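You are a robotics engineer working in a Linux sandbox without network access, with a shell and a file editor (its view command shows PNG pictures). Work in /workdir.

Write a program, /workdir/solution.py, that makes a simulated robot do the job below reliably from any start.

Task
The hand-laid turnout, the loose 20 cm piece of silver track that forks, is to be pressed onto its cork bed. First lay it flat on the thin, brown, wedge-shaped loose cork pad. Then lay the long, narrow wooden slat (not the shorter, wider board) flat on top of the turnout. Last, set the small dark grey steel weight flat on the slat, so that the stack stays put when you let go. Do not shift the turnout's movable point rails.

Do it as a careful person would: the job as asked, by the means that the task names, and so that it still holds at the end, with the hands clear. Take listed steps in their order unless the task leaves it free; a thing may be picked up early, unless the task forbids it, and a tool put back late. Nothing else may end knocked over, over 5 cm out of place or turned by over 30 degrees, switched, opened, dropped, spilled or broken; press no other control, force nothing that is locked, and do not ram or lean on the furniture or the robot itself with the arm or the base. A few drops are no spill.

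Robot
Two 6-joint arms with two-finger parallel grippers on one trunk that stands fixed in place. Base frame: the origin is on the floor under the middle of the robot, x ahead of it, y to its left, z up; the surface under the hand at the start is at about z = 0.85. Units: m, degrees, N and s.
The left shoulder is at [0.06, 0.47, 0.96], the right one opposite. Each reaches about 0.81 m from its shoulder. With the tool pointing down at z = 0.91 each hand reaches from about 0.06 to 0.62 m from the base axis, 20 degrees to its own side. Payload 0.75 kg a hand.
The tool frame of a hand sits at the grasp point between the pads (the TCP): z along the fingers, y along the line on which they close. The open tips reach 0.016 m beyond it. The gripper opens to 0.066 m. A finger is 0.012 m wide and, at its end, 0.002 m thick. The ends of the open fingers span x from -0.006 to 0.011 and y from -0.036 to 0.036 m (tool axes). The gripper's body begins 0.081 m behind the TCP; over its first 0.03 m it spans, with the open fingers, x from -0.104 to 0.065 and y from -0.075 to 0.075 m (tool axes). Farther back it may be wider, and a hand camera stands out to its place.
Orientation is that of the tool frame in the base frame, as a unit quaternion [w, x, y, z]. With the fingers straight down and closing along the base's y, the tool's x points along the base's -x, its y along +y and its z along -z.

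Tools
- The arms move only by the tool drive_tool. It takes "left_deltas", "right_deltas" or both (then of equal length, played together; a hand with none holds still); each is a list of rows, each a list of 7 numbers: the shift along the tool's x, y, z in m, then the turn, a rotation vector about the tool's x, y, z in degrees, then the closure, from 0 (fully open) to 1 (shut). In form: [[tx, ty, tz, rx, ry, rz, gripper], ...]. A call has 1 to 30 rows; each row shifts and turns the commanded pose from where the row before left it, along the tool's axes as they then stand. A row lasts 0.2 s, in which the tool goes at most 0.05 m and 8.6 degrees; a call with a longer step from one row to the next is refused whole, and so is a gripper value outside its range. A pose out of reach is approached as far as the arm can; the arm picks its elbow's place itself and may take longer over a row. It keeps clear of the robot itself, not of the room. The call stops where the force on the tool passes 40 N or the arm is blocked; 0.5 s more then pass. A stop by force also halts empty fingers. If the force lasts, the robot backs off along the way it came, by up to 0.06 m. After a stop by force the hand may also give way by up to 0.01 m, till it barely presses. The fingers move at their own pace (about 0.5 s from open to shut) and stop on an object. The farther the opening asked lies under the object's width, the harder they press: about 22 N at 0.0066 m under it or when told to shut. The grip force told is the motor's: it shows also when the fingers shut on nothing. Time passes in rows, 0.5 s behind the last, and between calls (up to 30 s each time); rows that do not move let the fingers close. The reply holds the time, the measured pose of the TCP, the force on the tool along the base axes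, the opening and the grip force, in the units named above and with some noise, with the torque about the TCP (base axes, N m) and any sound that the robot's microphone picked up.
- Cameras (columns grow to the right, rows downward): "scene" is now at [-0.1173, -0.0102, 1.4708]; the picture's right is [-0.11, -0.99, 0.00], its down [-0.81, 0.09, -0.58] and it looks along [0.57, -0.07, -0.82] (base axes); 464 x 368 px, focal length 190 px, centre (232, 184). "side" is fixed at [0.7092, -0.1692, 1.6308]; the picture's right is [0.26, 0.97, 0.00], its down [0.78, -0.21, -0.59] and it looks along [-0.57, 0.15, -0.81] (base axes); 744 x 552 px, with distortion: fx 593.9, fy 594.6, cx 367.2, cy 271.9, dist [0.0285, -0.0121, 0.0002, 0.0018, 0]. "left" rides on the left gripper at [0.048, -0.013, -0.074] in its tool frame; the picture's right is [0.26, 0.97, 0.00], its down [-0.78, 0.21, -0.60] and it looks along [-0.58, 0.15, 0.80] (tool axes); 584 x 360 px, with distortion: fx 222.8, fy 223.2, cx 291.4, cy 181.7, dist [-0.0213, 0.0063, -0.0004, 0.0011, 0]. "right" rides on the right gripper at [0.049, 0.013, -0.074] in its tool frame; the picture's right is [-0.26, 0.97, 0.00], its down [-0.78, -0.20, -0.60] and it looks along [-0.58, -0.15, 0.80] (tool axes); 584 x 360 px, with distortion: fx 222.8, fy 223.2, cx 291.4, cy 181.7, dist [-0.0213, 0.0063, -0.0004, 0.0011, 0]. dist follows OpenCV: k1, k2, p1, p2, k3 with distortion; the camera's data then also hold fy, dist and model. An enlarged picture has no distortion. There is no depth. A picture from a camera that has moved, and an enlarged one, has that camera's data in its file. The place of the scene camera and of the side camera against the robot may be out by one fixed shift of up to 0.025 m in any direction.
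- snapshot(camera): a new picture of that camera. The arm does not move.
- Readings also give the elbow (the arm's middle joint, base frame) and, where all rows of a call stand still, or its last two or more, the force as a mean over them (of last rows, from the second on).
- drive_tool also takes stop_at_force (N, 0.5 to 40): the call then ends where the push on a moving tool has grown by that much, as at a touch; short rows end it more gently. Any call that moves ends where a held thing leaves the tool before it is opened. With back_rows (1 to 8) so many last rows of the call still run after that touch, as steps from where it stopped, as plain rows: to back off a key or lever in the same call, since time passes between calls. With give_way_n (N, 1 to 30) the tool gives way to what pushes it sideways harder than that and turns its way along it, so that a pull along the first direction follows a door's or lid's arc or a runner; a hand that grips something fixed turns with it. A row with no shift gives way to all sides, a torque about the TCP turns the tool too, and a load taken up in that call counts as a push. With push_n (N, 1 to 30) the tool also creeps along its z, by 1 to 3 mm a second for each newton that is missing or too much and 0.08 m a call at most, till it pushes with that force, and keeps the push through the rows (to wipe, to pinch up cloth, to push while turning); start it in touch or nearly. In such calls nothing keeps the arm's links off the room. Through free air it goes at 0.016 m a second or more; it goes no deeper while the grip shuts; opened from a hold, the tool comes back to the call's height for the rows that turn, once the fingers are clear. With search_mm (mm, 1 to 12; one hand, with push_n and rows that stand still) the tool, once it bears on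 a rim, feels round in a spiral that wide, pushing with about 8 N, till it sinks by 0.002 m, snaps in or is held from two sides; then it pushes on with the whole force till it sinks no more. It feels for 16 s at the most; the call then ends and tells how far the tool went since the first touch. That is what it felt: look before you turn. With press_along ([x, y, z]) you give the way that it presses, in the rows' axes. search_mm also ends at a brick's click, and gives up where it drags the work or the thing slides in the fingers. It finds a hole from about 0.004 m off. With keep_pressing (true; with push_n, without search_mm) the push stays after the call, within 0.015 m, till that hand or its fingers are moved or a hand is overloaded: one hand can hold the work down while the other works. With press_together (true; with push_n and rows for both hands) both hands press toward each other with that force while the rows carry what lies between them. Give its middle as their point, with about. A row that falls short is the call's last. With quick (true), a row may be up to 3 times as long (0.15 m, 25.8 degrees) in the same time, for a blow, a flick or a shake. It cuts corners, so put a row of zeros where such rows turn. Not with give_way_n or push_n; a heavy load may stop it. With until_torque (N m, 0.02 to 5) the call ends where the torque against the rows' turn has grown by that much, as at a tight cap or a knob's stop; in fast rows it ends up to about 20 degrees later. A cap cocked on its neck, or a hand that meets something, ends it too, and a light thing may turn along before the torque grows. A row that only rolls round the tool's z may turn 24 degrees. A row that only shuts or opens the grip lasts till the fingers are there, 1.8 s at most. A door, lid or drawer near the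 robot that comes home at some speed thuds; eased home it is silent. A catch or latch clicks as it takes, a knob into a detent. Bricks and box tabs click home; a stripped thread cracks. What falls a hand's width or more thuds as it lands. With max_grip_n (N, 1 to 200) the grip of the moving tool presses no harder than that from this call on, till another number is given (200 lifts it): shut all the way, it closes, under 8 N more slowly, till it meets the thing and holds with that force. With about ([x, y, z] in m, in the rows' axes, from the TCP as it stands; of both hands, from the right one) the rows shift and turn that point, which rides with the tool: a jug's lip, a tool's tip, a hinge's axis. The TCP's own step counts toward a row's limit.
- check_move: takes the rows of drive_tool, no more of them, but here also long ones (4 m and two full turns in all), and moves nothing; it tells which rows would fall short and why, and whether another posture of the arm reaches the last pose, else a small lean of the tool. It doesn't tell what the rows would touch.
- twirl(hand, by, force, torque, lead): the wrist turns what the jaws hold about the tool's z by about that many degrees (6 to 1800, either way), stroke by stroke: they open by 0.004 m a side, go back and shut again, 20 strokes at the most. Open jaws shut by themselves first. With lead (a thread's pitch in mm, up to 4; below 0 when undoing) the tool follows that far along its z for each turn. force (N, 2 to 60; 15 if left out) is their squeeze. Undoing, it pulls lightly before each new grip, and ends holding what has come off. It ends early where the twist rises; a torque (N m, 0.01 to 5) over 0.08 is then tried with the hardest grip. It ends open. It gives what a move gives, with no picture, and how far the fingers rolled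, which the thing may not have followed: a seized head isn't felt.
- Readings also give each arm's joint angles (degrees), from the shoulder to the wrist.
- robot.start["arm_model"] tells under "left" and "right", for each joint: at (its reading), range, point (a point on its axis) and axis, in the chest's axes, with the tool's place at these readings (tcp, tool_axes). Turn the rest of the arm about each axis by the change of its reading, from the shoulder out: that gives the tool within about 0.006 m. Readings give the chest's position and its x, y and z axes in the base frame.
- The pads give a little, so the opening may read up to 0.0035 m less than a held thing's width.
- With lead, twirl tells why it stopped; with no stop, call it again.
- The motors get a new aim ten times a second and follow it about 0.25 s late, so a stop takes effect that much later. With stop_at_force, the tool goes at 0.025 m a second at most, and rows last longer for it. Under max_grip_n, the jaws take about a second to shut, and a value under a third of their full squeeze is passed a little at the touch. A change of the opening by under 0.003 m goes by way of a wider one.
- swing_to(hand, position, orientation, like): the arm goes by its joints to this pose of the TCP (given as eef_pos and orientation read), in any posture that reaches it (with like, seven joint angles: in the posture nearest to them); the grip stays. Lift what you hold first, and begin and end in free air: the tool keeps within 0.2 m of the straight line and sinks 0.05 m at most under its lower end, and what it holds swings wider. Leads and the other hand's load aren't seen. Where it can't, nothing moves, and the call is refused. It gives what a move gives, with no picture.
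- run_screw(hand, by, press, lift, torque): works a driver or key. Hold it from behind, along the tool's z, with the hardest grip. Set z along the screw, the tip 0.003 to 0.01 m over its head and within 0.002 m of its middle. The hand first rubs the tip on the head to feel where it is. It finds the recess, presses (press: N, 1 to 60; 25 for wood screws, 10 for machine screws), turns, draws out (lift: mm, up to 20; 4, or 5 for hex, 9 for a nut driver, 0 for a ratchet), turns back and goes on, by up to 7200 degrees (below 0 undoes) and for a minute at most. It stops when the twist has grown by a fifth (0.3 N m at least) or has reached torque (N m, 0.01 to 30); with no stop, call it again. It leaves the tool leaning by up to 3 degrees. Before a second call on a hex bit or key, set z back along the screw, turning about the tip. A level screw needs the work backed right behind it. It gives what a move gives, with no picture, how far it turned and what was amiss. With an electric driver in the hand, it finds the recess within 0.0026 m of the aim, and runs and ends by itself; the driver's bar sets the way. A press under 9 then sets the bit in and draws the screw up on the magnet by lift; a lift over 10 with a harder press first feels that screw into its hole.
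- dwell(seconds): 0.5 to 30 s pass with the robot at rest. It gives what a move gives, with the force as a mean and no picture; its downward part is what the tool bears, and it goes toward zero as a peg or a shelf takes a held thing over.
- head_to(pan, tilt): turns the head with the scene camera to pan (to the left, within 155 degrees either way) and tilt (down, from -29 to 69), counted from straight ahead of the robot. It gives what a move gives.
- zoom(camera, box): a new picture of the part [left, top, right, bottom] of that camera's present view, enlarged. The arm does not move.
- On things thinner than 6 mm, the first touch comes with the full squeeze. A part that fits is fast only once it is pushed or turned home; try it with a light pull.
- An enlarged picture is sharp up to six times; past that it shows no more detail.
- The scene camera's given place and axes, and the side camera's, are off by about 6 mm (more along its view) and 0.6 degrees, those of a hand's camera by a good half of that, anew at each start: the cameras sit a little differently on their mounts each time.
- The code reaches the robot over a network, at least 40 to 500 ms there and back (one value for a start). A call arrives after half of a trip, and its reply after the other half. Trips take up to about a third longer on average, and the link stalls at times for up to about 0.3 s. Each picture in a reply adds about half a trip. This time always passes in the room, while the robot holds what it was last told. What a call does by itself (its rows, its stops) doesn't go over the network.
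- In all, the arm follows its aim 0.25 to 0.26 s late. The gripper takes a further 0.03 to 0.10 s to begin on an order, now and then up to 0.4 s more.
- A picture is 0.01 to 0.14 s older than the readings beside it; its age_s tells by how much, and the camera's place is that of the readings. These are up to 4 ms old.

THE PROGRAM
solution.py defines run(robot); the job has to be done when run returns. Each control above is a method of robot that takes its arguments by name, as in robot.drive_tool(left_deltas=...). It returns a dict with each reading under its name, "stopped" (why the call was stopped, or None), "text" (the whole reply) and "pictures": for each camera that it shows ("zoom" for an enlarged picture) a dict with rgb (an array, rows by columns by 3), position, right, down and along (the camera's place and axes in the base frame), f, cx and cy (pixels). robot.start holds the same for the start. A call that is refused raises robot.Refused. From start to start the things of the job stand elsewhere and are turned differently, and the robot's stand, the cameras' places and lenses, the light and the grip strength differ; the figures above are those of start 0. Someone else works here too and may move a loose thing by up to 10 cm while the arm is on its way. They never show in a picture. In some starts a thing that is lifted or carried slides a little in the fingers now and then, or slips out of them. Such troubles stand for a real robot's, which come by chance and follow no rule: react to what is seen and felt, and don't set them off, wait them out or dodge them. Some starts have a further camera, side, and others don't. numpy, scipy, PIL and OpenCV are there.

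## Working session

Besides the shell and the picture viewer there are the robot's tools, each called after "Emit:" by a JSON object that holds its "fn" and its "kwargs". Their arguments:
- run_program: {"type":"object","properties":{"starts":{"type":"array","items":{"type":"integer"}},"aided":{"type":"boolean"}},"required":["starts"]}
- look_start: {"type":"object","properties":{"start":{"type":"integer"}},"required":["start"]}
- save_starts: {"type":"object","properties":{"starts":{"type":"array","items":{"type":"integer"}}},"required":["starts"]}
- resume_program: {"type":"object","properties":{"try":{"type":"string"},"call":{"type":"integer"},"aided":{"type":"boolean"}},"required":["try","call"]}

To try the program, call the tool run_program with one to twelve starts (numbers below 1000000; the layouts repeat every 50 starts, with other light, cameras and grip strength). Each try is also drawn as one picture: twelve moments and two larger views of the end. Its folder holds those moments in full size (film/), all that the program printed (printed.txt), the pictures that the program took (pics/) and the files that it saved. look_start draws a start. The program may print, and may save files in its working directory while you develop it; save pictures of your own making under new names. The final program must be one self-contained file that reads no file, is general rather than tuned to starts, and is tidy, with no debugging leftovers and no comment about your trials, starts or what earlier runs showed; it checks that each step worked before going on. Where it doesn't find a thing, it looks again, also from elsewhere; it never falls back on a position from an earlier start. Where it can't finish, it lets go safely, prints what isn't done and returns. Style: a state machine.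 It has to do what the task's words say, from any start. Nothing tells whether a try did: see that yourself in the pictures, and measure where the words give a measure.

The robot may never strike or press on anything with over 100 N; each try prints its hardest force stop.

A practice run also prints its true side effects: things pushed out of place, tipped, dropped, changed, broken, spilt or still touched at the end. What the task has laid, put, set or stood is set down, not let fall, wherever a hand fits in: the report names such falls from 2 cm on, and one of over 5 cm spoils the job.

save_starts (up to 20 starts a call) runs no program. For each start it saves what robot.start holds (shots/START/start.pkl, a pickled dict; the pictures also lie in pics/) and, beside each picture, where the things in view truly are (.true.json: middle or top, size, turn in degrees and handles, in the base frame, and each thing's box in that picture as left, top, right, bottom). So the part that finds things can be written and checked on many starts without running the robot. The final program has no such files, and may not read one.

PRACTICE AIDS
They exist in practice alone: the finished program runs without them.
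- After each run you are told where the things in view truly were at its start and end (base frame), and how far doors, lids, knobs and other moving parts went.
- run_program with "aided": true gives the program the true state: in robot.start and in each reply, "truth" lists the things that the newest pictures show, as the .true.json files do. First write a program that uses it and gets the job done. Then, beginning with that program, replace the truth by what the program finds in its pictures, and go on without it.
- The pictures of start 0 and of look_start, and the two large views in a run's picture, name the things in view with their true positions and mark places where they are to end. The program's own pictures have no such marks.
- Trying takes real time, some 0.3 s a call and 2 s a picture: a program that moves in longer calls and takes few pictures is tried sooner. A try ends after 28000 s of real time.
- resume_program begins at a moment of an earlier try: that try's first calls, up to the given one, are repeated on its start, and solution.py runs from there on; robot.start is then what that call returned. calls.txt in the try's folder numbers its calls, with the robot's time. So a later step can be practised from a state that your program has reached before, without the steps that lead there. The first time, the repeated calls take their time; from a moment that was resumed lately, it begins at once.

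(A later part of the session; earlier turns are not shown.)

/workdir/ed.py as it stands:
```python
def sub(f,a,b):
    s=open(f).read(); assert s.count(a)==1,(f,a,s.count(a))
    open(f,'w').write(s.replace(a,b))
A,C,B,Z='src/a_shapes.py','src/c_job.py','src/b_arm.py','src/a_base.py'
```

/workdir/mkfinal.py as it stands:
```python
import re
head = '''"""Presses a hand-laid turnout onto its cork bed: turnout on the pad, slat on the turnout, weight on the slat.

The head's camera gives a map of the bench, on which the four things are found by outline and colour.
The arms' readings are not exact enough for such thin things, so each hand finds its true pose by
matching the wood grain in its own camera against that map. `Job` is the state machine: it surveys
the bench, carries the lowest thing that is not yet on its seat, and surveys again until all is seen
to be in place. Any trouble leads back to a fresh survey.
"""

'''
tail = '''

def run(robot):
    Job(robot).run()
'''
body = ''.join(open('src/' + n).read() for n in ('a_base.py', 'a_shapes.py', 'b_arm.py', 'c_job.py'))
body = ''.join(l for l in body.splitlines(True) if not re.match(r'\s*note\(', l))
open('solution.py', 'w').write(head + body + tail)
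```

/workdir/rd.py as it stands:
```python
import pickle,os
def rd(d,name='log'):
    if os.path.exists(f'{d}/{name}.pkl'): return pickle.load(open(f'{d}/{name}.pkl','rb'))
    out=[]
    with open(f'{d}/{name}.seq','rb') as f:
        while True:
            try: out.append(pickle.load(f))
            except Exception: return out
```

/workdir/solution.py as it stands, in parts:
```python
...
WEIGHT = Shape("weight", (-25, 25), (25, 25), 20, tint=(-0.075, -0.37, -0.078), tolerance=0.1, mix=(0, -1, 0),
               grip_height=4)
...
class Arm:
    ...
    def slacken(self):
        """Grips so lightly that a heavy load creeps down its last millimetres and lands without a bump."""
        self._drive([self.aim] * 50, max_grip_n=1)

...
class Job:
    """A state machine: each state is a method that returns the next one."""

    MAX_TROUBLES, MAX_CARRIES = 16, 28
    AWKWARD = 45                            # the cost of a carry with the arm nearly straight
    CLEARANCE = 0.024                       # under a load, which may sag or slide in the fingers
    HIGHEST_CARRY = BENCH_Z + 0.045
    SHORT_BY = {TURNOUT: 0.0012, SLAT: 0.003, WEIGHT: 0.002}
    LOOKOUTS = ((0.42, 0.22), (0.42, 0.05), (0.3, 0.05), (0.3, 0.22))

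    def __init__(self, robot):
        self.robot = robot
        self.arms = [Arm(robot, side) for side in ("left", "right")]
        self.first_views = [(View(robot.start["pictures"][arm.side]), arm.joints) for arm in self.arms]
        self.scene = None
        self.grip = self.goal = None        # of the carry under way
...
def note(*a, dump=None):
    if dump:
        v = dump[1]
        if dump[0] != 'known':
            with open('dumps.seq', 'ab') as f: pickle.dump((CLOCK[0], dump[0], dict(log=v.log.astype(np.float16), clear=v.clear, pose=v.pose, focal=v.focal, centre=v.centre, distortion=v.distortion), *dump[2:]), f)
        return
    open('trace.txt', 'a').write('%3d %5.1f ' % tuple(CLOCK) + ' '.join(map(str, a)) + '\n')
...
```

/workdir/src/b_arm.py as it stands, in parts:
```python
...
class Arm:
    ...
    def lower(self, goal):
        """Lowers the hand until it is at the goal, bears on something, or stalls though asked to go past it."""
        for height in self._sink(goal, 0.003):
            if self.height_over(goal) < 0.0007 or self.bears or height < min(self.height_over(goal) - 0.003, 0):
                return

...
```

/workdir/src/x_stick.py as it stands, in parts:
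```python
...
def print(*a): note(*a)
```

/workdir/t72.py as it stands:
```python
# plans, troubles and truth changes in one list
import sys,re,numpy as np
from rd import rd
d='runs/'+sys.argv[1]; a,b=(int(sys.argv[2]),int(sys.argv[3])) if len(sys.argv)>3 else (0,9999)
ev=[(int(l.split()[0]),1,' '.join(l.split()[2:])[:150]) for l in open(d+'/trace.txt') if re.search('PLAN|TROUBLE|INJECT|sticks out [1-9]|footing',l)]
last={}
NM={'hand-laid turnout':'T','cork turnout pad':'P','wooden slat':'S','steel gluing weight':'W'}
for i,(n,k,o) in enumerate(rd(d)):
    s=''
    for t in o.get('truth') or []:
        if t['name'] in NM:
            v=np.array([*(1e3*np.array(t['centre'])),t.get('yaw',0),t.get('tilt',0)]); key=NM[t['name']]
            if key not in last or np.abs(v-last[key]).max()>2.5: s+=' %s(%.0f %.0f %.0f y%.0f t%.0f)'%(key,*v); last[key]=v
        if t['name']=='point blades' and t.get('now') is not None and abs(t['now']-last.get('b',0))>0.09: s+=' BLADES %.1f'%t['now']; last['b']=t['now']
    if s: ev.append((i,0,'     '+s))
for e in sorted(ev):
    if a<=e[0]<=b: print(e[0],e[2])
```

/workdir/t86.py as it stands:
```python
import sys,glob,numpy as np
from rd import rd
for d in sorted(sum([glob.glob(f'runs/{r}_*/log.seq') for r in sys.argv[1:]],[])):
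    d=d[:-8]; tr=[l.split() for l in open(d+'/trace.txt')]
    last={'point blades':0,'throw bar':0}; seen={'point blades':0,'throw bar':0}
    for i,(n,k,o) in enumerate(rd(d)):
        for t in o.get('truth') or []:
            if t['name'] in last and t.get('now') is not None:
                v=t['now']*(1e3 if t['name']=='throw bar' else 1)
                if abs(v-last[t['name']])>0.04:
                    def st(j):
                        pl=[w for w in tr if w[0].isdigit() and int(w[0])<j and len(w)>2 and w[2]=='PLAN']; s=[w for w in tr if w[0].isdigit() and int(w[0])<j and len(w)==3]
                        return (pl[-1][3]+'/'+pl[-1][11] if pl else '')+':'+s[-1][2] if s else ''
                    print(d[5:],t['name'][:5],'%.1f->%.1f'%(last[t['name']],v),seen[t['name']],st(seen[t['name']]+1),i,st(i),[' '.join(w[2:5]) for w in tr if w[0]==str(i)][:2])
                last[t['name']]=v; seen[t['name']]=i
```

Emit:
{"fn": "run_program", "kwargs": {"starts": [1102,1103,1106,1108,1112,1115,1119,1122,1131,1137], "aided": true}}

```text
start 1102: the program ran to its end; ended at 320 s after 217 calls; force stops 0; side effects: none; picture: runs/058_start1102/film.png
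truly, at the start (base frame, m): hand-laid turnout middle [0.359, -0.06, 0.851], turned -90.0 degrees; cork turnout pad middle [0.307, -0.247, 0.851], turned -102.0 degrees; wooden slat middle [0.454, 0.108, 0.852], turned -75.0 degrees; steel gluing weight middle [0.369, 0.104, 0.86], turned 73.0 degrees; point blades middle [0.326, -0.052, 0.852], turned to 0.0 degrees (shut 0.0, open 1.0); throw bar middle [0.273, -0.048, 0.851], slid to 0.0 (shut 0.0, open 0.002); sanding block middle [0.535, 0.275, 0.865], turned -86.0 degrees; needle file middle [0.629, -0.088, 0.851], turned -55.0 degrees; basswood tie board middle [0.522, -0.38, 0.851], turned -90.0 degrees; glue spreader middle [0.61, 0.08, 0.852], turned -90.0 degrees; track cleaning block middle [0.615, 0.28, 0.859], turned -82.0 degrees; scrap of sandpaper middle [0.62, 0.026, 0.852]; spool of solder middle [0.598, 0.38, 0.866], turned -90.0 degrees; art brush middle [0.39, -0.535, 0.855], turned -2.0 degrees; yellow foam shim middle [0.721, -0.041, 0.851], turned -90.0 degrees; nippers handle middle [0.724, 0.12, 0.857], turned to -0.0 degrees (shut 0.0, open 56.0)
truly, at the end (base frame, m): hand-laid turnout middle [0.296, -0.247, 0.854], turned 175.0 degrees; cork turnout pad middle [0.307, -0.247, 0.851], turned -102.0 degrees; wooden slat middle [0.303, -0.245, 0.858], turned -98.0 degrees; steel gluing weight middle [0.303, -0.246, 0.87], turned 82.0 degrees; point blades middle [0.307, -0.215, 0.855], turned to 0.0 degrees (shut 0.0, open 1.0); throw bar middle [0.315, -0.163, 0.854], slid to 0.0 (shut 0.0, open 0.002); art brush middle [0.39, -0.535, 0.855], turned -2.0 degrees; tie stain jar lid middle [0.39, -0.61, 0.895], turned -90.0 degrees; tie stain jar middle [0.39, -0.61, 0.874],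 turned -90.0 degrees; basswood tie board middle [0.522, -0.38, 0.851], turned -90.0 degrees; sanding block middle [0.535, 0.275, 0.865], turned -86.0 degrees; pencil middle [0.515, 0.5, 0.854], turned -87.0 degrees; teaspoon middle [0.29, -0.65, 0.857], turned -85.0 degrees; spool of solder middle [0.598, 0.38, 0.866], turned -90.0 degrees; tumbler middle [0.49, -0.65, 0.896], turned -90.0 degrees; paper cup middle [0.39, -0.74, 0.906], turned -90.0 degrees
truly, parts that move: point blades turns from 0 (shut) to 1 (open) degrees: 0 at the start, 0 to 0 on the way, 0 at the end; throw bar slides from 0 (shut) to 2 (open) mm: 0 at the start, 0 to 0 on the way, 0 at the end; nippers handle turns from 0 (shut) to 56 (open) degrees: -0 at the start, -0 to -0 on the way, -0 at the end
approach: the turnout is not where it was
grasp: right arm: stopped in row 6 (right hand): the held thing left the tool; the commanded pose is now the measured one
transport: left arm: stopped in row 8 (left hand): the held thing left the tool; the commanded pose is now the measured one
transport: right arm: stopped in row 10 (right hand): the held thing left the tool; the commanded pose is now the measured one
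Done: turnout on the cork pad, slat on the turnout, weight on the slat.

start 1103: the program ran to its end; ended at 259 s after 179 calls; force stops 0; side effects: none; picture: runs/058_start1103/film.png
truly, at the start (base frame, m): hand-laid turnout middle [0.309, 0.04, 0.851], turned -90.0 degrees; cork turnout pad middle [0.302, -0.117, 0.851], turned 75.0 degrees; wooden slat middle [0.477, 0.077, 0.852], turned 104.0 degrees; steel gluing weight middle [0.215, 0.106, 0.86], turned 127.0 degrees; point blades middle [0.276, 0.048, 0.852], turned to 0.0 degrees (shut 0.0, open 1.0); throw bar middle [0.223, 0.052, 0.851], slid to 0.0 (shut 0.0, open 0.002); basswood tie board middle [0.472, -0.28, 0.851], turned -90.0 degrees; needle file middle [0.579, 0.012, 0.851], turned -55.0 degrees; art brush middle [0.34, -0.435, 0.855], turned -2.0 degrees; tie stub middle [0.535, 0.174, 0.851], turned -40.0 degrees; scrap of sandpaper middle [0.57, 0.126, 0.852]; glue spreader middle [0.56, 0.18, 0.852], turned -90.0 degrees; sanding block middle [0.485, 0.375, 0.865], turned -86.0 degrees; black plastic chip middle [0.677, 0.002, 0.851], turned -90.0 degrees; tie stain jar lid middle [0.34, -0.51, 0.895], turned -90.0 degrees; tie stain jar middle [0.34, -0.51, 0.874], turned -90.0 degrees
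truly, at the end (base frame, m): hand-laid turnout middle [0.316, -0.116, 0.854], turned -9.0 degrees; cork turnout pad middle [0.303, -0.118, 0.851], turned 74.0 degrees; wooden slat middle [0.307, -0.118, 0.858], turned 79.0 degrees; steel gluing weight middle [0.306, -0.119, 0.87], turned 78.0 degrees; tie stain jar lid middle [0.34, -0.51, 0.895], turned -90.0 degrees; art brush middle [0.34, -0.435, 0.855], turned -2.0 degrees; tie stain jar middle [0.34, -0.51, 0.874], turned -90.0 degrees; teaspoon middle [0.24, -0.55, 0.857], turned -85.0 degrees; sanding block middle [0.485, 0.375, 0.865], turned -86.0 degrees; point blades middle [0.303, -0.147, 0.855], turned to 0.0 degrees (shut 0.0, open 1.0); tumbler middle [0.44, -0.55, 0.896], turned -90.0 degrees; basswood tie board middle [0.472, -0.28, 0.851], turned -90.0 degrees; paper cup middle [0.34, -0.64, 0.906], turned -90.0 degrees; sponge middle [0.54, -0.48, 0.866]; track cleaning block middle [0.565, 0.38, 0.859], turned -82.0 degrees; spool of solder middle [0.548, 0.48, 0.866], turned -90.0 degrees
truly, parts that move: point blades turns from 0 (shut) to 1 (open) degrees: 0 at the start, 0 to 0 on the way, 0 at the end; throw bar slides from 0 (shut) to 2 (open) mm: 0 at the start, 0 to 0 on the way, 0 at the end; nippers handle turns from 0 (shut) to 56 (open) degrees: -0 at the start, -0 to -0 on the way, -0 at the end
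approach: the slat is not where it was
Done: turnout on the cork pad, slat on the turnout, weight on the slat.

start 1106: the program ran to its end; ended at 249 s after 179 calls; force stops 0; side effects: none; picture: runs/058_start1106/film.png
truly, at the start (base frame, m): hand-laid turnout middle [0.359, -0.01, 0.851], turned -90.0 degrees; cork turnout pad middle [0.359, -0.203, 0.851], turned 94.0 degrees; wooden slat middle [0.447, 0.192, 0.852], turned -7.0 degrees; steel gluing weight middle [0.327, 0.084, 0.86], turned -121.0 degrees; point blades middle [0.326, -0.002, 0.852], turned to 0.0 degrees (shut 0.0, open 1.0); throw bar middle [0.273, 0.001, 0.851], slid to 0.0 (shut 0.0, open 0.002); basswood tie board middle [0.522, -0.33, 0.851], turned -90.0 degrees; sanding block middle [0.535, 0.325, 0.865], turned -86.0 degrees; needle file middle [0.629, -0.039, 0.851], turned -55.0 degrees; tie stub middle [0.585, 0.124, 0.851], turned -40.0 degrees; glue spreader middle [0.61, 0.13, 0.852], turned -90.0 degrees; scrap of sandpaper middle [0.62, 0.076, 0.852]; track cleaning block middle [0.615, 0.33, 0.859], turned -82.0 degrees; art brush middle [0.39, -0.485, 0.855], turned -2.0 degrees; black plastic chip middle [0.727, -0.048, 0.851], turned -90.0 degrees
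truly, at the end (base frame, m): hand-laid turnout middle [0.368, -0.195, 0.854], turned 11.0 degrees; cork turnout pad middle [0.358, -0.203, 0.851], turned 94.0 degrees; wooden slat middle [0.363, -0.199, 0.858], turned -82.0 degrees; steel gluing weight middle [0.363, -0.2, 0.87], turned -82.0 degrees; throw bar middle [0.373, -0.281, 0.854], slid to 0.0 (shut 0.0, open 0.002); point blades middle [0.366, -0.229, 0.855], turned to 0.0 degrees (shut 0.0, open 1.0); tie stain jar lid middle [0.39, -0.56, 0.895], turned -90.0 degrees; art brush middle [0.39, -0.485, 0.855], turned -2.0 degrees; tie stain jar middle [0.39, -0.56, 0.874], turned -90.0 degrees; teaspoon middle [0.29, -0.6, 0.857], turned -85.0 degrees; basswood tie board middle [0.522, -0.33, 0.851], turned -90.0 degrees; sanding block middle [0.535, 0.325, 0.865], turned -86.0 degrees; tumbler middle [0.49, -0.6, 0.896], turned -90.0 degrees; pencil middle [0.515, 0.55, 0.854], turned -87.0 degrees; paper cup middle [0.39, -0.69, 0.906], turned -90.0 degrees; spool of solder middle [0.598, 0.43, 0.866], turned -90.0 degrees
truly, parts that move: point blades turns from 0 (shut) to 1 (open) degrees: 0 at the start, 0 to 0 on the way, 0 at the end; throw bar slides from 0 (shut) to 2 (open) mm: 0 at the start, 0 to 0 on the way, 0 at the end; nippers handle turns from 0 (shut) to 56 (open) degrees: -0 at the start, -0 to -0 on the way, -0 at the end
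transport: right arm: stopped in row 13 (right hand): the held thing left the tool; the commanded pose is now the measured one
Done: turnout on the cork pad, slat on the turnout, weight on the slat.

start 1108: the program ran to its end; ended at 390 s after 228 calls; force stops 0; side effects: none; picture: runs/058_start1108/film.png
truly, at the start (base frame, m): hand-laid turnout middle [0.359, 0.04, 0.851], turned -90.0 degrees; cork turnout pad middle [0.406, -0.148, 0.851], turned -92.0 degrees; wooden slat middle [0.414, 0.251, 0.852], turned 0.0 degrees; steel gluing weight middle [0.336, 0.131, 0.86], turned 21.0 degrees; point blades middle [0.326, 0.048, 0.852], turned to 0.0 degrees (shut 0.0, open 1.0); throw bar middle [0.273, 0.051, 0.851], slid to 0.0 (shut 0.0, open 0.002); tie stub middle [0.585, 0.174, 0.851], turned -40.0 degrees; sanding block middle [0.535, 0.375, 0.865], turned -86.0 degrees; glue spreader middle [0.61, 0.18, 0.852], turned -90.0 degrees; scrap of sandpaper middle [0.62, 0.126, 0.852]; track cleaning block middle [0.615, 0.38, 0.859], turned -82.0 degrees; needle file middle [0.629, 0.011, 0.851], turned -55.0 degrees; nippers handle middle [0.724, 0.22, 0.857], turned to -0.0 degrees (shut 0.0, open 56.0); basswood tie board middle [0.522, -0.28, 0.851], turned -90.0 degrees; spool of solder middle [0.598, 0.48, 0.866], turned -90.0 degrees; yellow foam shim middle [0.721, 0.059, 0.851], turned -90.0 degrees
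truly, at the end (base frame, m): hand-laid turnout middle [0.395, -0.153, 0.854], turned -175.0 degrees; cork turnout pad middle [0.406, -0.148, 0.851], turned -92.0 degrees; wooden slat middle [0.401, -0.149, 0.858], turned -88.0 degrees; steel gluing weight middle [0.401, -0.148, 0.87], turned -88.0 degrees; tie stain jar lid middle [0.39, -0.51, 0.895], turned -90.0 degrees; art brush middle [0.39, -0.435, 0.855], turned -2.0 degrees; tie stain jar middle [0.39, -0.51, 0.874], turned -90.0 degrees; teaspoon middle [0.29, -0.55, 0.857], turned -85.0 degrees; paper cup middle [0.39, -0.64, 0.906], turned -90.0 degrees; sanding block middle [0.535, 0.375, 0.865], turned -86.0 degrees; tumbler middle [0.49, -0.55, 0.896], turned -90.0 degrees; basswood tie board middle [0.522, -0.28, 0.851], turned -90.0 degrees; point blades middle [0.401, -0.119, 0.855], turned to 0.0 degrees (shut 0.0, open 1.0); throw bar middle [0.4, -0.067, 0.854], slid to 0.0 (shut 0.0, open 0.002); sponge middle [0.59, -0.48, 0.866]; pencil middle [0.515, 0.6, 0.854], turned -87.0 degrees
truly, parts that move: point blades turns from 0 (shut) to 1 (open) degrees: 0 at the start, 0 to 0 on the way, 0 at the end; throw bar slides from 0 (shut) to 2 (open) mm: 0 at the start, 0 to 0 on the way, 0 at the end; nippers handle turns from 0 (shut) to 56 (open) degrees: -0 at the start, -0 to -0 on the way, -0 at the end
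transport: left arm: stopped in row 20 (left hand): the held thing left the tool; the commanded pose is now the measured one
Done: turnout on the cork pad, slat on the turnout, weight on the slat.

start 1112: the program ran to its end; ended at 333 s after 220 calls; force stops 0; side effects: none; picture: runs/058_start1112/film.png
truly, at the start (base frame, m): hand-laid turnout middle [0.309, -0.06, 0.851], turned -90.0 degrees; cork turnout pad middle [0.248, -0.216, 0.851], turned 82.0 degrees; wooden slat middle [0.398, 0.151, 0.852], turned -171.0 degrees; steel gluing weight middle [0.357, 0.083, 0.86], turned -30.0 degrees; basswood tie board middle [0.472, -0.38, 0.851], turned -90.0 degrees; point blades middle [0.276, -0.052, 0.852], turned to 0.0 degrees (shut 0.0, open 1.0); tie stub middle [0.535, 0.074, 0.851], turned -40.0 degrees; sanding block middle [0.485, 0.275, 0.865], turned -86.0 degrees; glue spreader middle [0.56, 0.08, 0.852], turned -90.0 degrees; scrap of sandpaper middle [0.57, 0.026, 0.852]; dried glue flake middle [0.576, -0.116, 0.85], turned -90.0 degrees; track cleaning block middle [0.565, 0.28, 0.859], turned -82.0 degrees; art brush middle [0.34, -0.535, 0.855], turned -2.0 degrees; needle file middle [0.579, -0.088, 0.851], turned -55.0 degrees; tie stain jar lid middle [0.34, -0.61, 0.895], turned -90.0 degrees; nippers handle middle [0.674, 0.12, 0.857], turned to -0.0 degrees (shut 0.0, open 56.0)
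truly, at the end (base frame, m): hand-laid turnout middle [0.26, -0.216, 0.854], turned -1.0 degrees; cork turnout pad middle [0.249, -0.216, 0.851], turned 83.0 degrees; wooden slat middle [0.254, -0.218, 0.858], turned 86.0 degrees; steel gluing weight middle [0.252, -0.22, 0.87], turned -94.0 degrees; throw bar middle [0.247, -0.302, 0.854], slid to 0.0 (shut 0.0, open 0.002); point blades middle [0.251, -0.249, 0.855], turned to 0.0 degrees (shut 0.0, open 1.0); art brush middle [0.34, -0.535, 0.855], turned -2.0 degrees; tie stain jar lid middle [0.34, -0.61, 0.895], turned -90.0 degrees; basswood tie board middle [0.472, -0.38, 0.851], turned -90.0 degrees; tie stain jar middle [0.34, -0.61, 0.874], turned -90.0 degrees; sanding block middle [0.485, 0.275, 0.865], turned -86.0 degrees; pencil middle [0.465, 0.5, 0.854], turned -87.0 degrees; spool of solder middle [0.548, 0.38, 0.866], turned -90.0 degrees; teaspoon middle [0.24, -0.65, 0.857], turned -85.0 degrees; tumbler middle [0.44, -0.65, 0.896], turned -90.0 degrees; track cleaning block middle [0.565, 0.28, 0.859], turned -82.0 degrees
truly, parts that move: point blades turns from 0 (shut) to 1 (open) degrees: 0 at the start, 0 to 0 on the way, 0 at the end; nippers handle turns from 0 (shut) to 56 (open) degrees: -0 at the start, -0 to -0 on the way, -0 at the end; throw bar slides from 0 (shut) to 2 (open) mm: 0 at the start, 0 to 0 on the way, 0 at the end
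approach: the slat is not where it was
Done: turnout on the cork pad, slat on the turnout, weight on the slat.

start 1115: the program ran to its end; ended at 363 s after 201 calls; force stops 0; side effects: none; picture: runs/058_start1115/film.png
truly, at the start (base frame, m): hand-laid turnout middle [0.359, -0.06, 0.851], turned -90.0 degrees; cork turnout pad middle [0.288, -0.166, 0.851], turned -90.0 degrees; wooden slat middle [0.432, 0.059, 0.852], turned 65.0 degrees; steel gluing weight middle [0.303, 0.076, 0.86], turned 154.0 degrees; point blades middle [0.326, -0.052, 0.852], turned to 0.0 degrees (shut 0.0, open 1.0); sanding block middle [0.535, 0.275, 0.865], turned -86.0 degrees; tie stub middle [0.585, 0.074, 0.851], turned -40.0 degrees; needle file middle [0.629, -0.088, 0.851], turned -55.0 degrees; basswood tie board middle [0.522, -0.38, 0.851], turned -90.0 degrees; glue spreader middle [0.61, 0.08, 0.852], turned -90.0 degrees; scrap of sandpaper middle [0.62, 0.026, 0.852]; track cleaning block middle [0.615, 0.28, 0.859], turned -82.0 degrees; spool of solder middle [0.598, 0.38, 0.866], turned -90.0 degrees; art brush middle [0.39, -0.535, 0.855], turned -2.0 degrees; yellow foam shim middle [0.721, -0.041, 0.851], turned -90.0 degrees; nippers handle middle [0.724, 0.12, 0.857], turned to -0.0 degrees (shut 0.0, open 56.0)
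truly, at the end (base frame, m): hand-laid turnout middle [0.278, -0.17, 0.854], turned -173.0 degrees; cork turnout pad middle [0.288, -0.167, 0.851], turned -90.0 degrees; wooden slat middle [0.284, -0.167, 0.858], turned 94.0 degrees; steel gluing weight middle [0.284, -0.168, 0.87], turned 94.0 degrees; art brush middle [0.39, -0.535, 0.855], turned -2.0 degrees; tie stain jar lid middle [0.39, -0.61, 0.895], turned -90.0 degrees; point blades middle [0.282, -0.136, 0.855], turned to 0.0 degrees (shut 0.0, open 1.0); tie stain jar middle [0.39, -0.61, 0.874], turned -90.0 degrees; basswood tie board middle [0.522, -0.38, 0.851], turned -90.0 degrees; sanding block middle [0.535, 0.275, 0.865], turned -86.0 degrees; pencil middle [0.515, 0.5, 0.854], turned -87.0 degrees; teaspoon middle [0.29, -0.65, 0.857], turned -85.0 degrees; spool of solder middle [0.598, 0.38, 0.866], turned -90.0 degrees; tumbler middle [0.49, -0.65, 0.896], turned -90.0 degrees; paper cup middle [0.39, -0.74, 0.906], turned -90.0 degrees; track cleaning block middle [0.615, 0.28, 0.859], turned -82.0 degrees
truly, parts that move: point blades turns from 0 (shut) to 1 (open) degrees: 0 at the start, 0 to 0 on the way, 0 at the end; nippers handle turns from 0 (shut) to 56 (open) degrees: -0 at the start, -0 to -0 on the way, -0 at the end; throw bar slides from 0 (shut) to 2 (open) mm: 0 at the start, 0 to 0 on the way, 0 at the end
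transport: right arm: stopped in row 11 (right hand): the held thing left the tool; the commanded pose is now the measured one
Done: turnout on the cork pad, slat on the turnout, weight on the slat.

start 1119: the program ran to its end; ended at 270 s after 177 calls; force stops 0; side effects: none; picture: runs/058_start1119/film.png
truly, at the start (base frame, m): hand-laid turnout middle [0.309, -0.06, 0.851], turned -90.0 degrees; cork turnout pad middle [0.404, -0.184, 0.851], turned -81.0 degrees; wooden slat middle [0.411, 0.137, 0.852], turned 179.0 degrees; steel gluing weight middle [0.419, 0.041, 0.86], turned 174.0 degrees; point blades middle [0.276, -0.052, 0.852], turned to 0.0 degrees (shut 0.0, open 1.0); throw bar middle [0.223, -0.049, 0.851], slid to 0.0 (shut 0.0, open 0.002); sanding block middle [0.485, 0.275, 0.865], turned -86.0 degrees; tie stub middle [0.535, 0.074, 0.851], turned -40.0 degrees; glue spreader middle [0.56, 0.08, 0.852], turned -90.0 degrees; track cleaning block middle [0.565, 0.28, 0.859], turned -82.0 degrees; scrap of sandpaper middle [0.57, 0.026, 0.852]; spool of solder middle [0.548, 0.38, 0.866], turned -90.0 degrees; needle file middle [0.579, -0.089, 0.851], turned -55.0 degrees; nippers handle middle [0.674, 0.12, 0.857], turned to -0.0 degrees (shut 0.0, open 56.0); basswood tie board middle [0.472, -0.38, 0.851], turned -90.0 degrees; pencil middle [0.465, 0.5, 0.854], turned -87.0 degrees
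truly, at the end (base frame, m): hand-laid turnout middle [0.391, -0.186, 0.854], turned -164.0 degrees; cork turnout pad middle [0.404, -0.184, 0.851], turned -81.0 degrees; wooden slat middle [0.398, -0.184, 0.858], turned 103.0 degrees; steel gluing weight middle [0.396, -0.183, 0.87], turned 103.0 degrees; art brush middle [0.34, -0.535, 0.855], turned -2.0 degrees; tie stain jar lid middle [0.34, -0.61, 0.895], turned -90.0 degrees; basswood tie board middle [0.472, -0.38, 0.851], turned -90.0 degrees; sanding block middle [0.485, 0.275, 0.865], turned -86.0 degrees; tie stain jar middle [0.34, -0.61, 0.874], turned -90.0 degrees; pencil middle [0.465, 0.5, 0.854], turned -87.0 degrees; point blades middle [0.39, -0.151, 0.855], turned to 0.0 degrees (shut 0.0, open 1.0); spool of solder middle [0.548, 0.38, 0.866], turned -90.0 degrees; throw bar middle [0.378, -0.1, 0.854], slid to 0.0 (shut 0.0, open 0.002); teaspoon middle [0.24, -0.65, 0.857], turned -85.0 degrees; track cleaning block middle [0.565, 0.28, 0.859], turned -82.0 degrees; tumbler middle [0.44, -0.65, 0.896], turned -90.0 degrees
truly, parts that move: point blades turns from 0 (shut) to 1 (open) degrees: 0 at the start, 0 to 0 on the way, 0 at the end; throw bar slides from 0 (shut) to 2 (open) mm: 0 at the start, 0 to 0 on the way, 0 at the end; nippers handle turns from 0 (shut) to 56 (open) degrees: -0 at the start, -0 to -0 on the way, -0 at the end
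approach: the turnout is not where it was
Done: turnout on the cork pad, slat on the turnout, weight on the slat.

start 1122: the program ran to its end; ended at 201 s after 121 calls; force stops 0; side effects: none; picture: runs/058_start1122/film.png
truly, at the start (base frame, m): hand-laid turnout middle [0.309, 0.04, 0.851], turned -90.0 degrees; cork turnout pad middle [0.27, -0.063, 0.851], turned -134.0 degrees; wooden slat middle [0.352, 0.28, 0.852], turned 81.0 degrees; steel gluing weight middle [0.386, 0.107, 0.86], turned -16.0 degrees; point blades middle [0.276, 0.048, 0.852], turned to 0.0 degrees (shut 0.0, open 1.0); throw bar middle [0.223, 0.052, 0.851], slid to 0.0 (shut 0.0, open 0.002); basswood tie board middle [0.472, -0.28, 0.851], turned -90.0 degrees; needle file middle [0.579, 0.012, 0.851], turned -55.0 degrees; scrap of sandpaper middle [0.57, 0.126, 0.852]; sanding block middle [0.485, 0.375, 0.865], turned -86.0 degrees; glue spreader middle [0.56, 0.18, 0.852], turned -90.0 degrees; black plastic chip middle [0.677, 0.002, 0.851], turned -90.0 degrees; white styrene chip middle [0.662, 0.047, 0.851], turned -90.0 degrees; art brush middle [0.34, -0.435, 0.855], turned -2.0 degrees; yellow foam shim middle [0.671, 0.059, 0.851], turned -90.0 degrees; track cleaning block middle [0.565, 0.38, 0.859], turned -82.0 degrees
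truly, at the end (base frame, m): hand-laid turnout middle [0.26, -0.057, 0.854], turned 143.0 degrees; cork turnout pad middle [0.27, -0.063, 0.851], turned -134.0 degrees; wooden slat middle [0.267, -0.06, 0.858], turned 50.0 degrees; steel gluing weight middle [0.266, -0.06, 0.87], turned -130.0 degrees; tie stain jar lid middle [0.34, -0.51, 0.895], turned -90.0 degrees; art brush middle [0.34, -0.435, 0.855], turned -2.0 degrees; tie stain jar middle [0.34, -0.51, 0.874], turned -90.0 degrees; teaspoon middle [0.24, -0.55, 0.857], turned -85.0 degrees; sanding block middle [0.485, 0.375, 0.865], turned -86.0 degrees; tumbler middle [0.44, -0.55, 0.896], turned -90.0 degrees; basswood tie board middle [0.472, -0.28, 0.851], turned -90.0 degrees; paper cup middle [0.34, -0.64, 0.906], turned -90.0 degrees; sponge middle [0.54, -0.48, 0.866]; track cleaning block middle [0.565, 0.38, 0.859], turned -82.0 degrees; spool of solder middle [0.548, 0.48, 0.866], turned -90.0 degrees; pencil middle [0.465, 0.6, 0.854], turned -87.0 degrees
truly, parts that move: point blades turns from 0 (shut) to 1 (open) degrees: 0 at the start, 0 to 0.1 on the way, 0.1 at the end; throw bar slides from 0 (shut) to 2 (open) mm: 0 at the start, 0 to 0.1 on the way, 0.1 at the end; nippers handle turns from 0 (shut) to 56 (open) degrees: -0 at the start, -0 to -0 on the way, -0 at the end
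approach: the slat is not where it was
Done: turnout on the cork pad, slat on the turnout, weight on the slat.

start 1131: the program ran to its end; ended at 261 s after 197 calls; force stops 0; side effects: none; picture: runs/058_start1131/film.png
truly, at the start (base frame, m): hand-laid turnout middle [0.359, 0.04, 0.851], turned -90.0 degrees; cork turnout pad middle [0.46, -0.151, 0.851], turned -39.0 degrees; wooden slat middle [0.364, 0.158, 0.852], turned -176.0 degrees; steel gluing weight middle [0.348, 0.228, 0.86], turned -99.0 degrees; point blades middle [0.326, 0.048, 0.852], turned to 0.0 degrees (shut 0.0, open 1.0); throw bar middle [0.273, 0.052, 0.851], slid to 0.0 (shut 0.0, open 0.002); glue spreader middle [0.61, 0.18, 0.852], turned -90.0 degrees; scrap of sandpaper middle [0.62, 0.126, 0.852]; sanding block middle [0.535, 0.375, 0.865], turned -86.0 degrees; needle file middle [0.629, 0.012, 0.851], turned -55.0 degrees; basswood tie board middle [0.522, -0.28, 0.851], turned -90.0 degrees; track cleaning block middle [0.615, 0.38, 0.859], turned -82.0 degrees; art brush middle [0.39, -0.435, 0.855], turned -2.0 degrees; yellow foam shim middle [0.721, 0.059, 0.851], turned -90.0 degrees; nippers handle middle [0.724, 0.22, 0.857], turned to -0.0 degrees (shut 0.0, open 56.0); black plastic chip middle [0.727, 0.002, 0.851], turned -90.0 degrees
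truly, at the end (base frame, m): hand-laid turnout middle [0.452, -0.162, 0.854], turned -121.0 degrees; cork turnout pad middle [0.459, -0.151, 0.851], turned -39.0 degrees; wooden slat middle [0.455, -0.154, 0.858], turned 145.0 degrees; steel gluing weight middle [0.455, -0.157, 0.87], turned 146.0 degrees; tie stain jar lid middle [0.39, -0.51, 0.895], turned -90.0 degrees; art brush middle [0.39, -0.435, 0.855], turned -2.0 degrees; tie stain jar middle [0.39, -0.51, 0.874], turned -90.0 degrees; teaspoon middle [0.29, -0.55, 0.857], turned -85.0 degrees; paper cup middle [0.39, -0.64, 0.906], turned -90.0 degrees; sanding block middle [0.535, 0.375, 0.865], turned -86.0 degrees; tumbler middle [0.49, -0.55, 0.896], turned -90.0 degrees; basswood tie board middle [0.522, -0.28, 0.851], turned -90.0 degrees; point blades middle [0.428, -0.137, 0.855], turned to -0.0 degrees (shut 0.0, open 1.0); throw bar middle [0.385, -0.108, 0.854], slid to -0.0 (shut 0.0, open 0.002); sponge middle [0.59, -0.48, 0.866]; pencil middle [0.515, 0.6, 0.854], turned -87.0 degrees
truly, parts that move: point blades turns from 0 (shut) to 1 (open) degrees: 0 at the start, 0 to 0 on the way, -0 at the end; throw bar slides from 0 (shut) to 2 (open) mm: 0 at the start, 0 to 0 on the way, -0 at the end; nippers handle turns from 0 (shut) to 56 (open) degrees: -0 at the start, -0 to -0 on the way, -0 at the end
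Done: turnout on the cork pad, slat on the turnout, weight on the slat.

start 1137: the program ran to its end; ended at 358 s after 260 calls; force stops 0; side effects: none; picture: runs/058_start1137/film.png
truly, at the start (base frame, m): hand-laid turnout middle [0.359, 0.04, 0.851], turned -90.0 degrees; cork turnout pad middle [0.371, -0.082, 0.851], turned 8.0 degrees; wooden slat middle [0.418, 0.232, 0.852], turned -145.0 degrees; steel gluing weight middle [0.486, 0.11, 0.86], turned 81.0 degrees; throw bar middle [0.273, 0.052, 0.851], slid to 0.0 (shut 0.0, open 0.002); point blades middle [0.326, 0.048, 0.852], turned to 0.0 degrees (shut 0.0, open 1.0); sanding block middle [0.535, 0.375, 0.865], turned -86.0 degrees; glue spreader middle [0.61, 0.18, 0.852], turned -90.0 degrees; scrap of sandpaper middle [0.62, 0.126, 0.852]; track cleaning block middle [0.615, 0.38, 0.859], turned -82.0 degrees; basswood tie board middle [0.522, -0.28, 0.851], turned -90.0 degrees; needle file middle [0.629, 0.012, 0.851], turned -55.0 degrees; spool of solder middle [0.598, 0.48, 0.866], turned -90.0 degrees; nippers handle middle [0.724, 0.22, 0.857], turned to -0.0 degrees (shut 0.0, open 56.0)
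truly, at the end (base frame, m): hand-laid turnout middle [0.375, -0.092, 0.854], turned -75.0 degrees; cork turnout pad middle [0.371, -0.082, 0.851], turned 8.0 degrees; wooden slat middle [0.371, -0.087, 0.858], turned -168.0 degrees; steel gluing weight middle [0.371, -0.087, 0.87], turned 12.0 degrees; tie stain jar lid middle [0.39, -0.51, 0.895], turned -90.0 degrees; art brush middle [0.39, -0.435, 0.855], turned -2.0 degrees; tie stain jar middle [0.39, -0.51, 0.874], turned -90.0 degrees; teaspoon middle [0.29, -0.55, 0.857], turned -85.0 degrees; paper cup middle [0.39, -0.64, 0.906], turned -90.0 degrees; tumbler middle [0.49, -0.55, 0.896], turned -90.0 degrees; throw bar middle [0.289, -0.103, 0.854], slid to 0.0 (shut 0.0, open 0.002); sanding block middle [0.535, 0.375, 0.865], turned -86.0 degrees; basswood tie board middle [0.522, -0.28, 0.851], turned -90.0 degrees; point blades middle [0.341, -0.093, 0.855], turned to 0.0 degrees (shut 0.0, open 1.0); sponge middle [0.59, -0.48, 0.866]; pencil middle [0.515, 0.6, 0.854], turned -87.0 degrees
truly, parts that move: throw bar slides from 0 (shut) to 2 (open) mm: 0 at the start, 0 to 0 on the way, 0 at the end; point blades turns from 0 (shut) to 1 (open) degrees: 0 at the start, 0 to 0 on the way, 0 at the end; nippers handle turns from 0 (shut) to 56 (open) degrees: -0 at the start, -0 to -0 on the way, -0 at the end
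transport: right arm: stopped in row 11 (right hand): the held thing left the tool; the commanded pose is now the measured one
grasp: right arm: stopped in row 6 (right hand): the held thing left the tool; the commanded pose is now the measured one
transport: right arm: stopped in row 6 (right hand): the held thing left the tool; the commanded pose is now the measured one
Done: turnout on the cork pad, slat on the turnout, weight on the slat.
```

```bash
cd /workdir && cp final_v14.py solution.py; python3 sm.py 058 | cut -c1-130; python3 t86.py 058; python3 t87.py 058; python3 t73.py 058_start1108 all;  python3 t73.py 058_start1122 all; python3 t73.py 058_start1131 all; python3 t73.py 052_start1028 all
```

```text
058_start1102 calls 218 carries 8 T(1 0.2 0 z854) S(-3 -0.6 0 z858) W(1 0.1 0 z870) padmove 0 blades 0.0/0.0 | 12 the turnout is n
058_start1103 calls 180 carries 6 T(5 -1.2 0 z854) S(-4 1.1 1 z858) W(-1 0.8 -1 z870) padmove 1 blades 0.0/0.0 | 46 the slat is no
058_start1106 calls 180 carries 5 T(6 0.1 0 z854) S(-3 -1.7 0 z858) W(1 -0.1 0 z870) padmove 1 blades 0.0/0.0 | 107 right arm: sto
058_start1108 calls 229 carries 7 T(5 -0.1 0 z854) S(-4 -1.1 0 z858) W(-1 0.0 0 z870) padmove 0 blades 0.0/0.0 | 94 left arm: stop
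058_start1112 calls 221 carries 7 T(1 0.1 -1 z854) S(-2 -1.4 0 z858) W(-2 1.9 0 z870) padmove 1 blades 0.0/0.0 | 80 the slat is no
058_start1115 calls 202 carries 6 T(2 0.9 0 z854) S(-3 -1.1 0 z858) W(-1 0.1 0 z870) padmove 1 blades 0.0/0.0 | 160 right arm: sto
058_start1119 calls 178 carries 6 T(-1 -2.1 0 z854) S(-0 0.0 0 z858) W(1 1.7 0 z870) padmove 0 blades 0.0/0.0 | 12 the turnout is 
058_start1122 calls 122 carries 4 T(2 -0.5 0 z854) S(-2 0.0 0 z858) W(-1 0.8 0 z870) padmove 0 blades 0.1/0.1 | 47 the slat is not
058_start1131 calls 198 carries 6 T(0 -2.0 1 z854) S(-2 1.1 -1 z858) W(-2 2.5 1 z870) padmove 1 blades -0.0/0.0 |  | regfail 0 
058_start1137 calls 261 carries 9 T(2 0.4 0 z854) S(-3 -1.5 0 z858) W(0 -0.0 0 z870) padmove 0 blades 0.0/0.0 | 173 right arm: sto
058_start1122 point 0.0->0.1 114 weight/seat:set_down 115 weight/seat:set_down []
058_start1122 throw 0.0->0.1 114 weight/seat:set_down 115 weight/seat:set_down []
058_1102  | t p0 est1.6 z2 foot1 t0 | s p0 est3.4 z4 foot3 t0 [0] | w p8 est2.3 z3 foot2 t1
058_1103  | t p0 est0.3 z0 foot0 t0 | s p0 est2.4 z3 foot2 t1 [0] | w p0 est1.3 z2 foot2 t1
058_1106  | t p0 est0.3 z1 foot0 t0 | s p0 est2.4 z2 foot2 t0 [1] | w p16 est2.5 z4 foot3 t1
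058_1108  | t p0 est1.6 z1 foot-1 t-1 | s p0 est2.4 z0 foot0 t0 [1] | w p0 est2.7 z3 foot3 t0
058_1112  | t p0 est0.1 z0 foot0 t0 | s p0 est3.2 z3 foot2 t1 [1] | w p0 est1.4 z4 foot3 t0
058_1115  | t p0 est1.5 z2 foot-1 t-1 | s p0 est3.4 z3 foot3 t0 [0] | w p-8 est2.1 z2 foot2 t0
058_1119  | t p0 est1.6 z1 foot-1 t-1 | s p0 est3.3 z4 foot3 t1 [0] | w p0 est2.6 z3 foot3 t0
058_1122  | t p0 est4.4 z4 foot3 t-1 | s p8 est2.7 z3 foot2 t0 [0] | w p8 est0.3 z0 foot0 t1 BL[0.0, 0.1]
058_1131  | t p0 est0.2 z1 foot0 t0 | s p0 est3.7 z4 foot3 t0 [0] | w p0 est2.6 z4 foot3 t0
058_1137  | t p0 est1.9 z1 foot-1 t-1 | s p8 est3.6 z1 foot1 t0 [0] | w p0 est2.3 z2 foot2 t0
== 058_start1108
   8 T l -0.037 p0 spot c9.2 lv00
   38 T r -0.037 p0 seat c0.2 lv00
   73 S l 0.0 p0 spot c9.5 lv00 !t arm: stopped in row 20 (left hand): slip
   99 S l 0.0 p8 spot c10.4 lv00
   130 S r 0.0 p0 seat c0.2 lv00
   163 W l 0.0 p0 spot c8.8 lv00
   193 W r 0.0 p0 seat c0.2 lv00
== 058_start1122
   8 T l -0.037 p0 seat c1.2 lv00
   43 S l 0.0 p8 seat c2.3 !the slat is not where it was
   52 S l 0.015 p8 seat c3.6 lv00
   86 W l 0.0 p8 seat c2.6 lv00 BLADES 0.0..0.1..0.1 @115
== 058_start1131
   8 T l -0.037 p0 spot c8.7 lv00
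   39 T r -0.037 p0 seat c0.4 lv00
   70 S l 0.0 p0 spot c9.6 lv00
   105 S r 0.0 p0 seat c1.0 lv00
   137 W l 0.0 p0 spot c10.7 lv00
   166 W r 0.0 p0 seat c0.6 lv00
== 052_start1028
   8 T r -0.037 p0 seat c1.6 lv00
   37 S l 0.0 p16 spot c13.0 lv00
   66 S r 0.0 p0 seat c0.3 lv00
   95 W r 0.0 p8 seat c1.3 lv00 S moved 3/0
   127 W r 0.0 p0 spot c519.6 lv010
   156 W r 0.0 p0 seat c0.2 lv00
```

```bash
cd /workdir; cmp solution.py final_v14.py; awk '$1>=112 && $1<=130' runs/052_start1028/trace.txt | cut -c1-130; python3 t72.py 052_start1028 90 128 | cut -c1-100; awk '$1>=108 && $1<=116' runs/058_start1122/trace.txt | cut -c1-110
```

```text
112 155.4    look [ 0.13 -0.06 -0.02] [-0.02  0.01 -0.  ] False
112 155.4    in fingers 0.5 0.5 0.82
112 155.4 transport
112 155.4    way 0.18 direct 0.18 (30-30j) 0.5
112 155.4    way 1.15 direct 1.64 (-30-120j) 0.5
112 155.4    way 0.18 direct 0.18 (30-30j) 0.5
112 155.4    travel [24, 24, 24]
114 159.0    look [-0.    0.35 -0.22] [-0.02 -0.12  0.03] False
114 159.0    in fingers -0.5 -0.5 0.82
114 159.0    confirm slat [ 0.07  0.22 -0.46] score 0.90
114 159.0    way 0.62 direct 0.65 (30+30j) 0.5
114 159.0    travel [34, 34, 34]
117 162.6    look [-0.07  0.03 -0.26] [ 0.04  0.11 -0.11] False
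117 162.6    in fingers 0.0 -0.3 0.83
117 162.6    settle [  0.28   0.51 -13.02] [-0.04 -0.1  -0.14]
118 164.2    settle [-1.25  0.6  -7.83] [ 0.05 -0.22 -0.01]
119 165.1    settle [-1.36  0.6  -7.14] [-0.07 -0.2   0.1 ]
120 166.1    settle [ 0.66 -0.67 -6.03] [ 0.05 -0.23  0.11]
120 166.1 set_down
121 167.0    down 2.9 [-0.65  0.85  2.28] [ 0.12 -0.04  0.12]
122 168.0    down 1.3 [-0.53  0.13  0.16] [ 0.08 -0.38 -0.23]
122 168.0    landed [-0.4   0.15  2.17] [ 0.08 -0.38 -0.23]
122 168.0 let_go
125 173.2 survey
127 173.2    find weight (array([ 415.94, -148.85,  850.  ]), np.float64(163.0)) 0.92
127 173.2    find slat (array([ 413.46, -144.91,  850.  ]), np.float64(162.2)) 0.81
127 173.2    find turnout None 0.66
127 173.2    find cork pad None 0.66
127 173.2    sticks out 0
127 173.2    sticks out 0
127 173.2 decide
127 173.2    sticks out 0
127 173.2 PLAN weight right offset 0.0 flip 180 pitch 0 spot [ 0.31 -0.03  0.85] 180 cost 519.6 
127 173.2 approach
129 177.5    look [-0.09  0.03 -0.35] [-0.05  0.01  0.05] False
129 177.5    confirm weight [-1.05 -0.23  0.34] score 0.91
91       S(414 -149 858 y-19 t0)
95 PLAN weight right offset 0.0 flip 0 pitch 8 seat [ 0.41 -0.14 0.86] -18 cost 1.3
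100 footing [0. 0. 0.] [0. 0.]
111       W(295 44 880 y26 t0)
113       W(406 -95 881 y-18 t0)
115       W(413 -150 892 y-19 t0)
116       W(414 -150 883 y-18 t0)
118       W(416 -150 878 y-18 t0)
121       W(414 -148 874 y-18 t0)
123       S(413 -152 858 y-19 t0) W(413 -156 870 y-18 t0)
127 PLAN weight right offset 0.0 flip 180 pitch 0 spot [ 0.31 -0.03 0.85] 180 cost 519.6
108 174.4    settle [ 0.47 -2.63 -1.72] [-0.7   0.06 -0.59]
109 176.0    settle [ 0.89 -0.52 -4.79] [-0.51 -0.23  0.13]
110 177.3    settle [ 0.78 -0.42 -4.97] [-0.41 -0.18  0.12]
111 178.6    settle [ 0.87 -0.44 -5.8 ] [-0.14  0.06  0.03]
111 178.6 set_down
112 179.8    down 2.5 [-0.77  0.43  4.2 ] [ 0.14 -0.06 -0.04]
113 181.1    down 1.5 [-0.67  0.03  4.5 ] [-0.01 -0.   -0.03]
114 182.6    down 0.5 [-0.66  0.32 -1.71] [ 0.51  0.23 -0.11]
114 182.6    landed [-0.75  0.5   0.29] [ 0.51  0.23 -0.11]
116 194.1 let_go
```

```bash
cd /workdir && python3 - <<'E'
from rd import rd
import numpy as np
np.set_printoptions(suppress=True,precision=4,linewidth=200)
L=rd('runs/052_start1028')
for i in range(120,127):
    n,k,o=L[i]; T={t['name']:t for t in o.get('truth') or []}
    print(i,n,o.get('t'),o.get('right_eef_pos'),o.get('right_gripper_width'),o.get('right_grasp_force'),o.get('right_ft_force'),o.get('stopped'),o.get('right_joint angles'))
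    print('    ',[(m[:6],T[m]['centre'],T[m].get('yaw'),T[m].get('tilt')) for m in ('steel gluing weight','wooden slat','hand-laid turnout') if m in T], np.array(k.get('right_deltas',[[0]]))[:1], [l for l in o['text'].split('\n') if 'sound' in l.lower() or 'hear' in l.lower()])
E
```

```text
120 drive_tool 166.1 [0.4139, -0.149, 0.8863] 0.0245 32.3 [2.2, 1.6, 4.5] None [45.7, 27.1, 0.0, 85.8, -9.3, 64.3, 68.5]
     [('steel ', [0.414, -0.149, 0.876], -19.0, 0), ('wooden', [0.414, -0.149, 0.858], -19.0, 0), ('hand-l', [0.414, -0.142, 0.854], 74.0, 90)] [[ 0.0014  0.0001  0.0008  0.0572 -0.1025 -0.1307  1.    ]] []
121 drive_tool 167.0 [0.4139, -0.1488, 0.8843] 0.0245 32.1 [2.9, 3.0, 4.4] None [45.8, 27.1, 0.0, 86.2, -9.5, 63.7, 68.5]
     [('steel ', [0.414, -0.148, 0.874], -18.0, 0), ('wooden', [0.414, -0.149, 0.858], -19.0, 0), ('hand-l', [0.414, -0.142, 0.854], 74.0, 90)] [[ 0.      0.0001  0.0012 -0.1634 -0.1196 -0.0752  1.    ]] []
122 drive_tool 168.0 [0.414, -0.1495, 0.8822] 0.0245 32.3 [1.3, 1.6, 3.7] None [45.8, 27.1, 0.0, 86.6, -9.8, 63.0, 69.0]
     [('steel ', [0.414, -0.149, 0.872], -19.0, 1), ('wooden', [0.414, -0.149, 0.858], -19.0, 0), ('hand-l', [0.414, -0.142, 0.854], 74.0, 90)] [[-0.0029 -0.001   0.0016 -0.0307 -0.0448  0.2972  1.    ]] []
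123 drive_tool 169.4 [0.4143, -0.15, 0.882] 0.0372 0.3 [1.5, 0.3, 1.3] None [45.7, 27.1, 0.0, 86.7, -9.8, 63.0, 68.9]
     [('steel ', [0.413, -0.156, 0.87], -18.0, 0), ('wooden', [0.413, -0.152, 0.858], -19.0, 0), ('hand-l', [0.414, -0.142, 0.854], 74.0, 90)] [[ 0.      0.      0.      0.     -0.     -0.      0.4394]] []
124 drive_tool 171.6 [0.4153, -0.151, 0.9728] 0.0372 0.2 [-1.1, 1.1, -9.4] None [45.5, 22.0, 0.0, 76.8, -8.7, 77.7, 66.6]
     [('steel ', [0.413, -0.156, 0.87], -18.0, 0), ('wooden', [0.413, -0.152, 0.858], -19.0, 0), ('hand-l', [0.414, -0.142, 0.854], 74.0, 90)] [[-0.0074  0.0033 -0.0301 -2.0762 -1.1506  0.6666  0.4394]] []
125 swing_to 173.2 [0.2644, -0.3675, 1.1155] 0.0372 0.0 [9.6, 6.2, 6.3] None [26.6, -23.2, 0.0, 102.4, 0.0, 101.5, 26.7]
     [('steel ', [0.413, -0.156, 0.87], -18.0, 0), ('wooden', [0.413, -0.152, 0.858], -19.0, 0), ('hand-l', [0.414, -0.142, 0.854], 74.0, 90)] [[0]] []
126 zoom None None None None None None None
     [('steel ', [0.413, -0.156, 0.87], -18.0, 0), ('wooden', [0.413, -0.152, 0.858], -19.0, 0), ('hand-l', [0.414, -0.142, 0.854], 74.0, 90)] [[0]] []
```

```bash
cd /workdir && python3 - <<'E'
from ed import *
sub(C,"SLAT: 0.003, WEIGHT: 0.002}","SLAT: 0.003, WEIGHT: 0.003}")
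sub(B,"[self.aim] * 50","[self.aim] * 80")
E
python3 mkfinal.py && python3 -m py_compile solution.py; grep -c "note(" solution.py; awk 'length>120' solution.py | wc -l; cp solution.py final_v15.py; rm -rf src_v15; cp -r src src_v15; diff final_v14.py final_v15.py
```

```text
0
0
836a837,840
>     def slacken(self):
>         """Grips so lightly that a heavy load creeps down its last millimetres and lands without a bump."""
>         self._drive([self.aim] * 80, max_grip_n=1)
> 
841c845
<             if self.opening < width + 0.001:
---
>             if self.opening < width + 0.0004:
843c847,848
<             if self.grip_force > 3:     # the fingertips stick on the bench
---
>             if self.grip_force > 3:     # the fingertips stick on the bench and must not snap shut as they come free
>                 self.asked_opening = self.opening
1242c1247
<     SHORT_BY = {TURNOUT: 0.0012, SLAT: 0.003, WEIGHT: 0.002}
---
>     SHORT_BY = {TURNOUT: 0.0012, SLAT: 0.003, WEIGHT: 0.003}
1404a1410,1412
>         if shape is WEIGHT and self.purpose == "seat":
>             self.held = None
>             arm.slacken()
```

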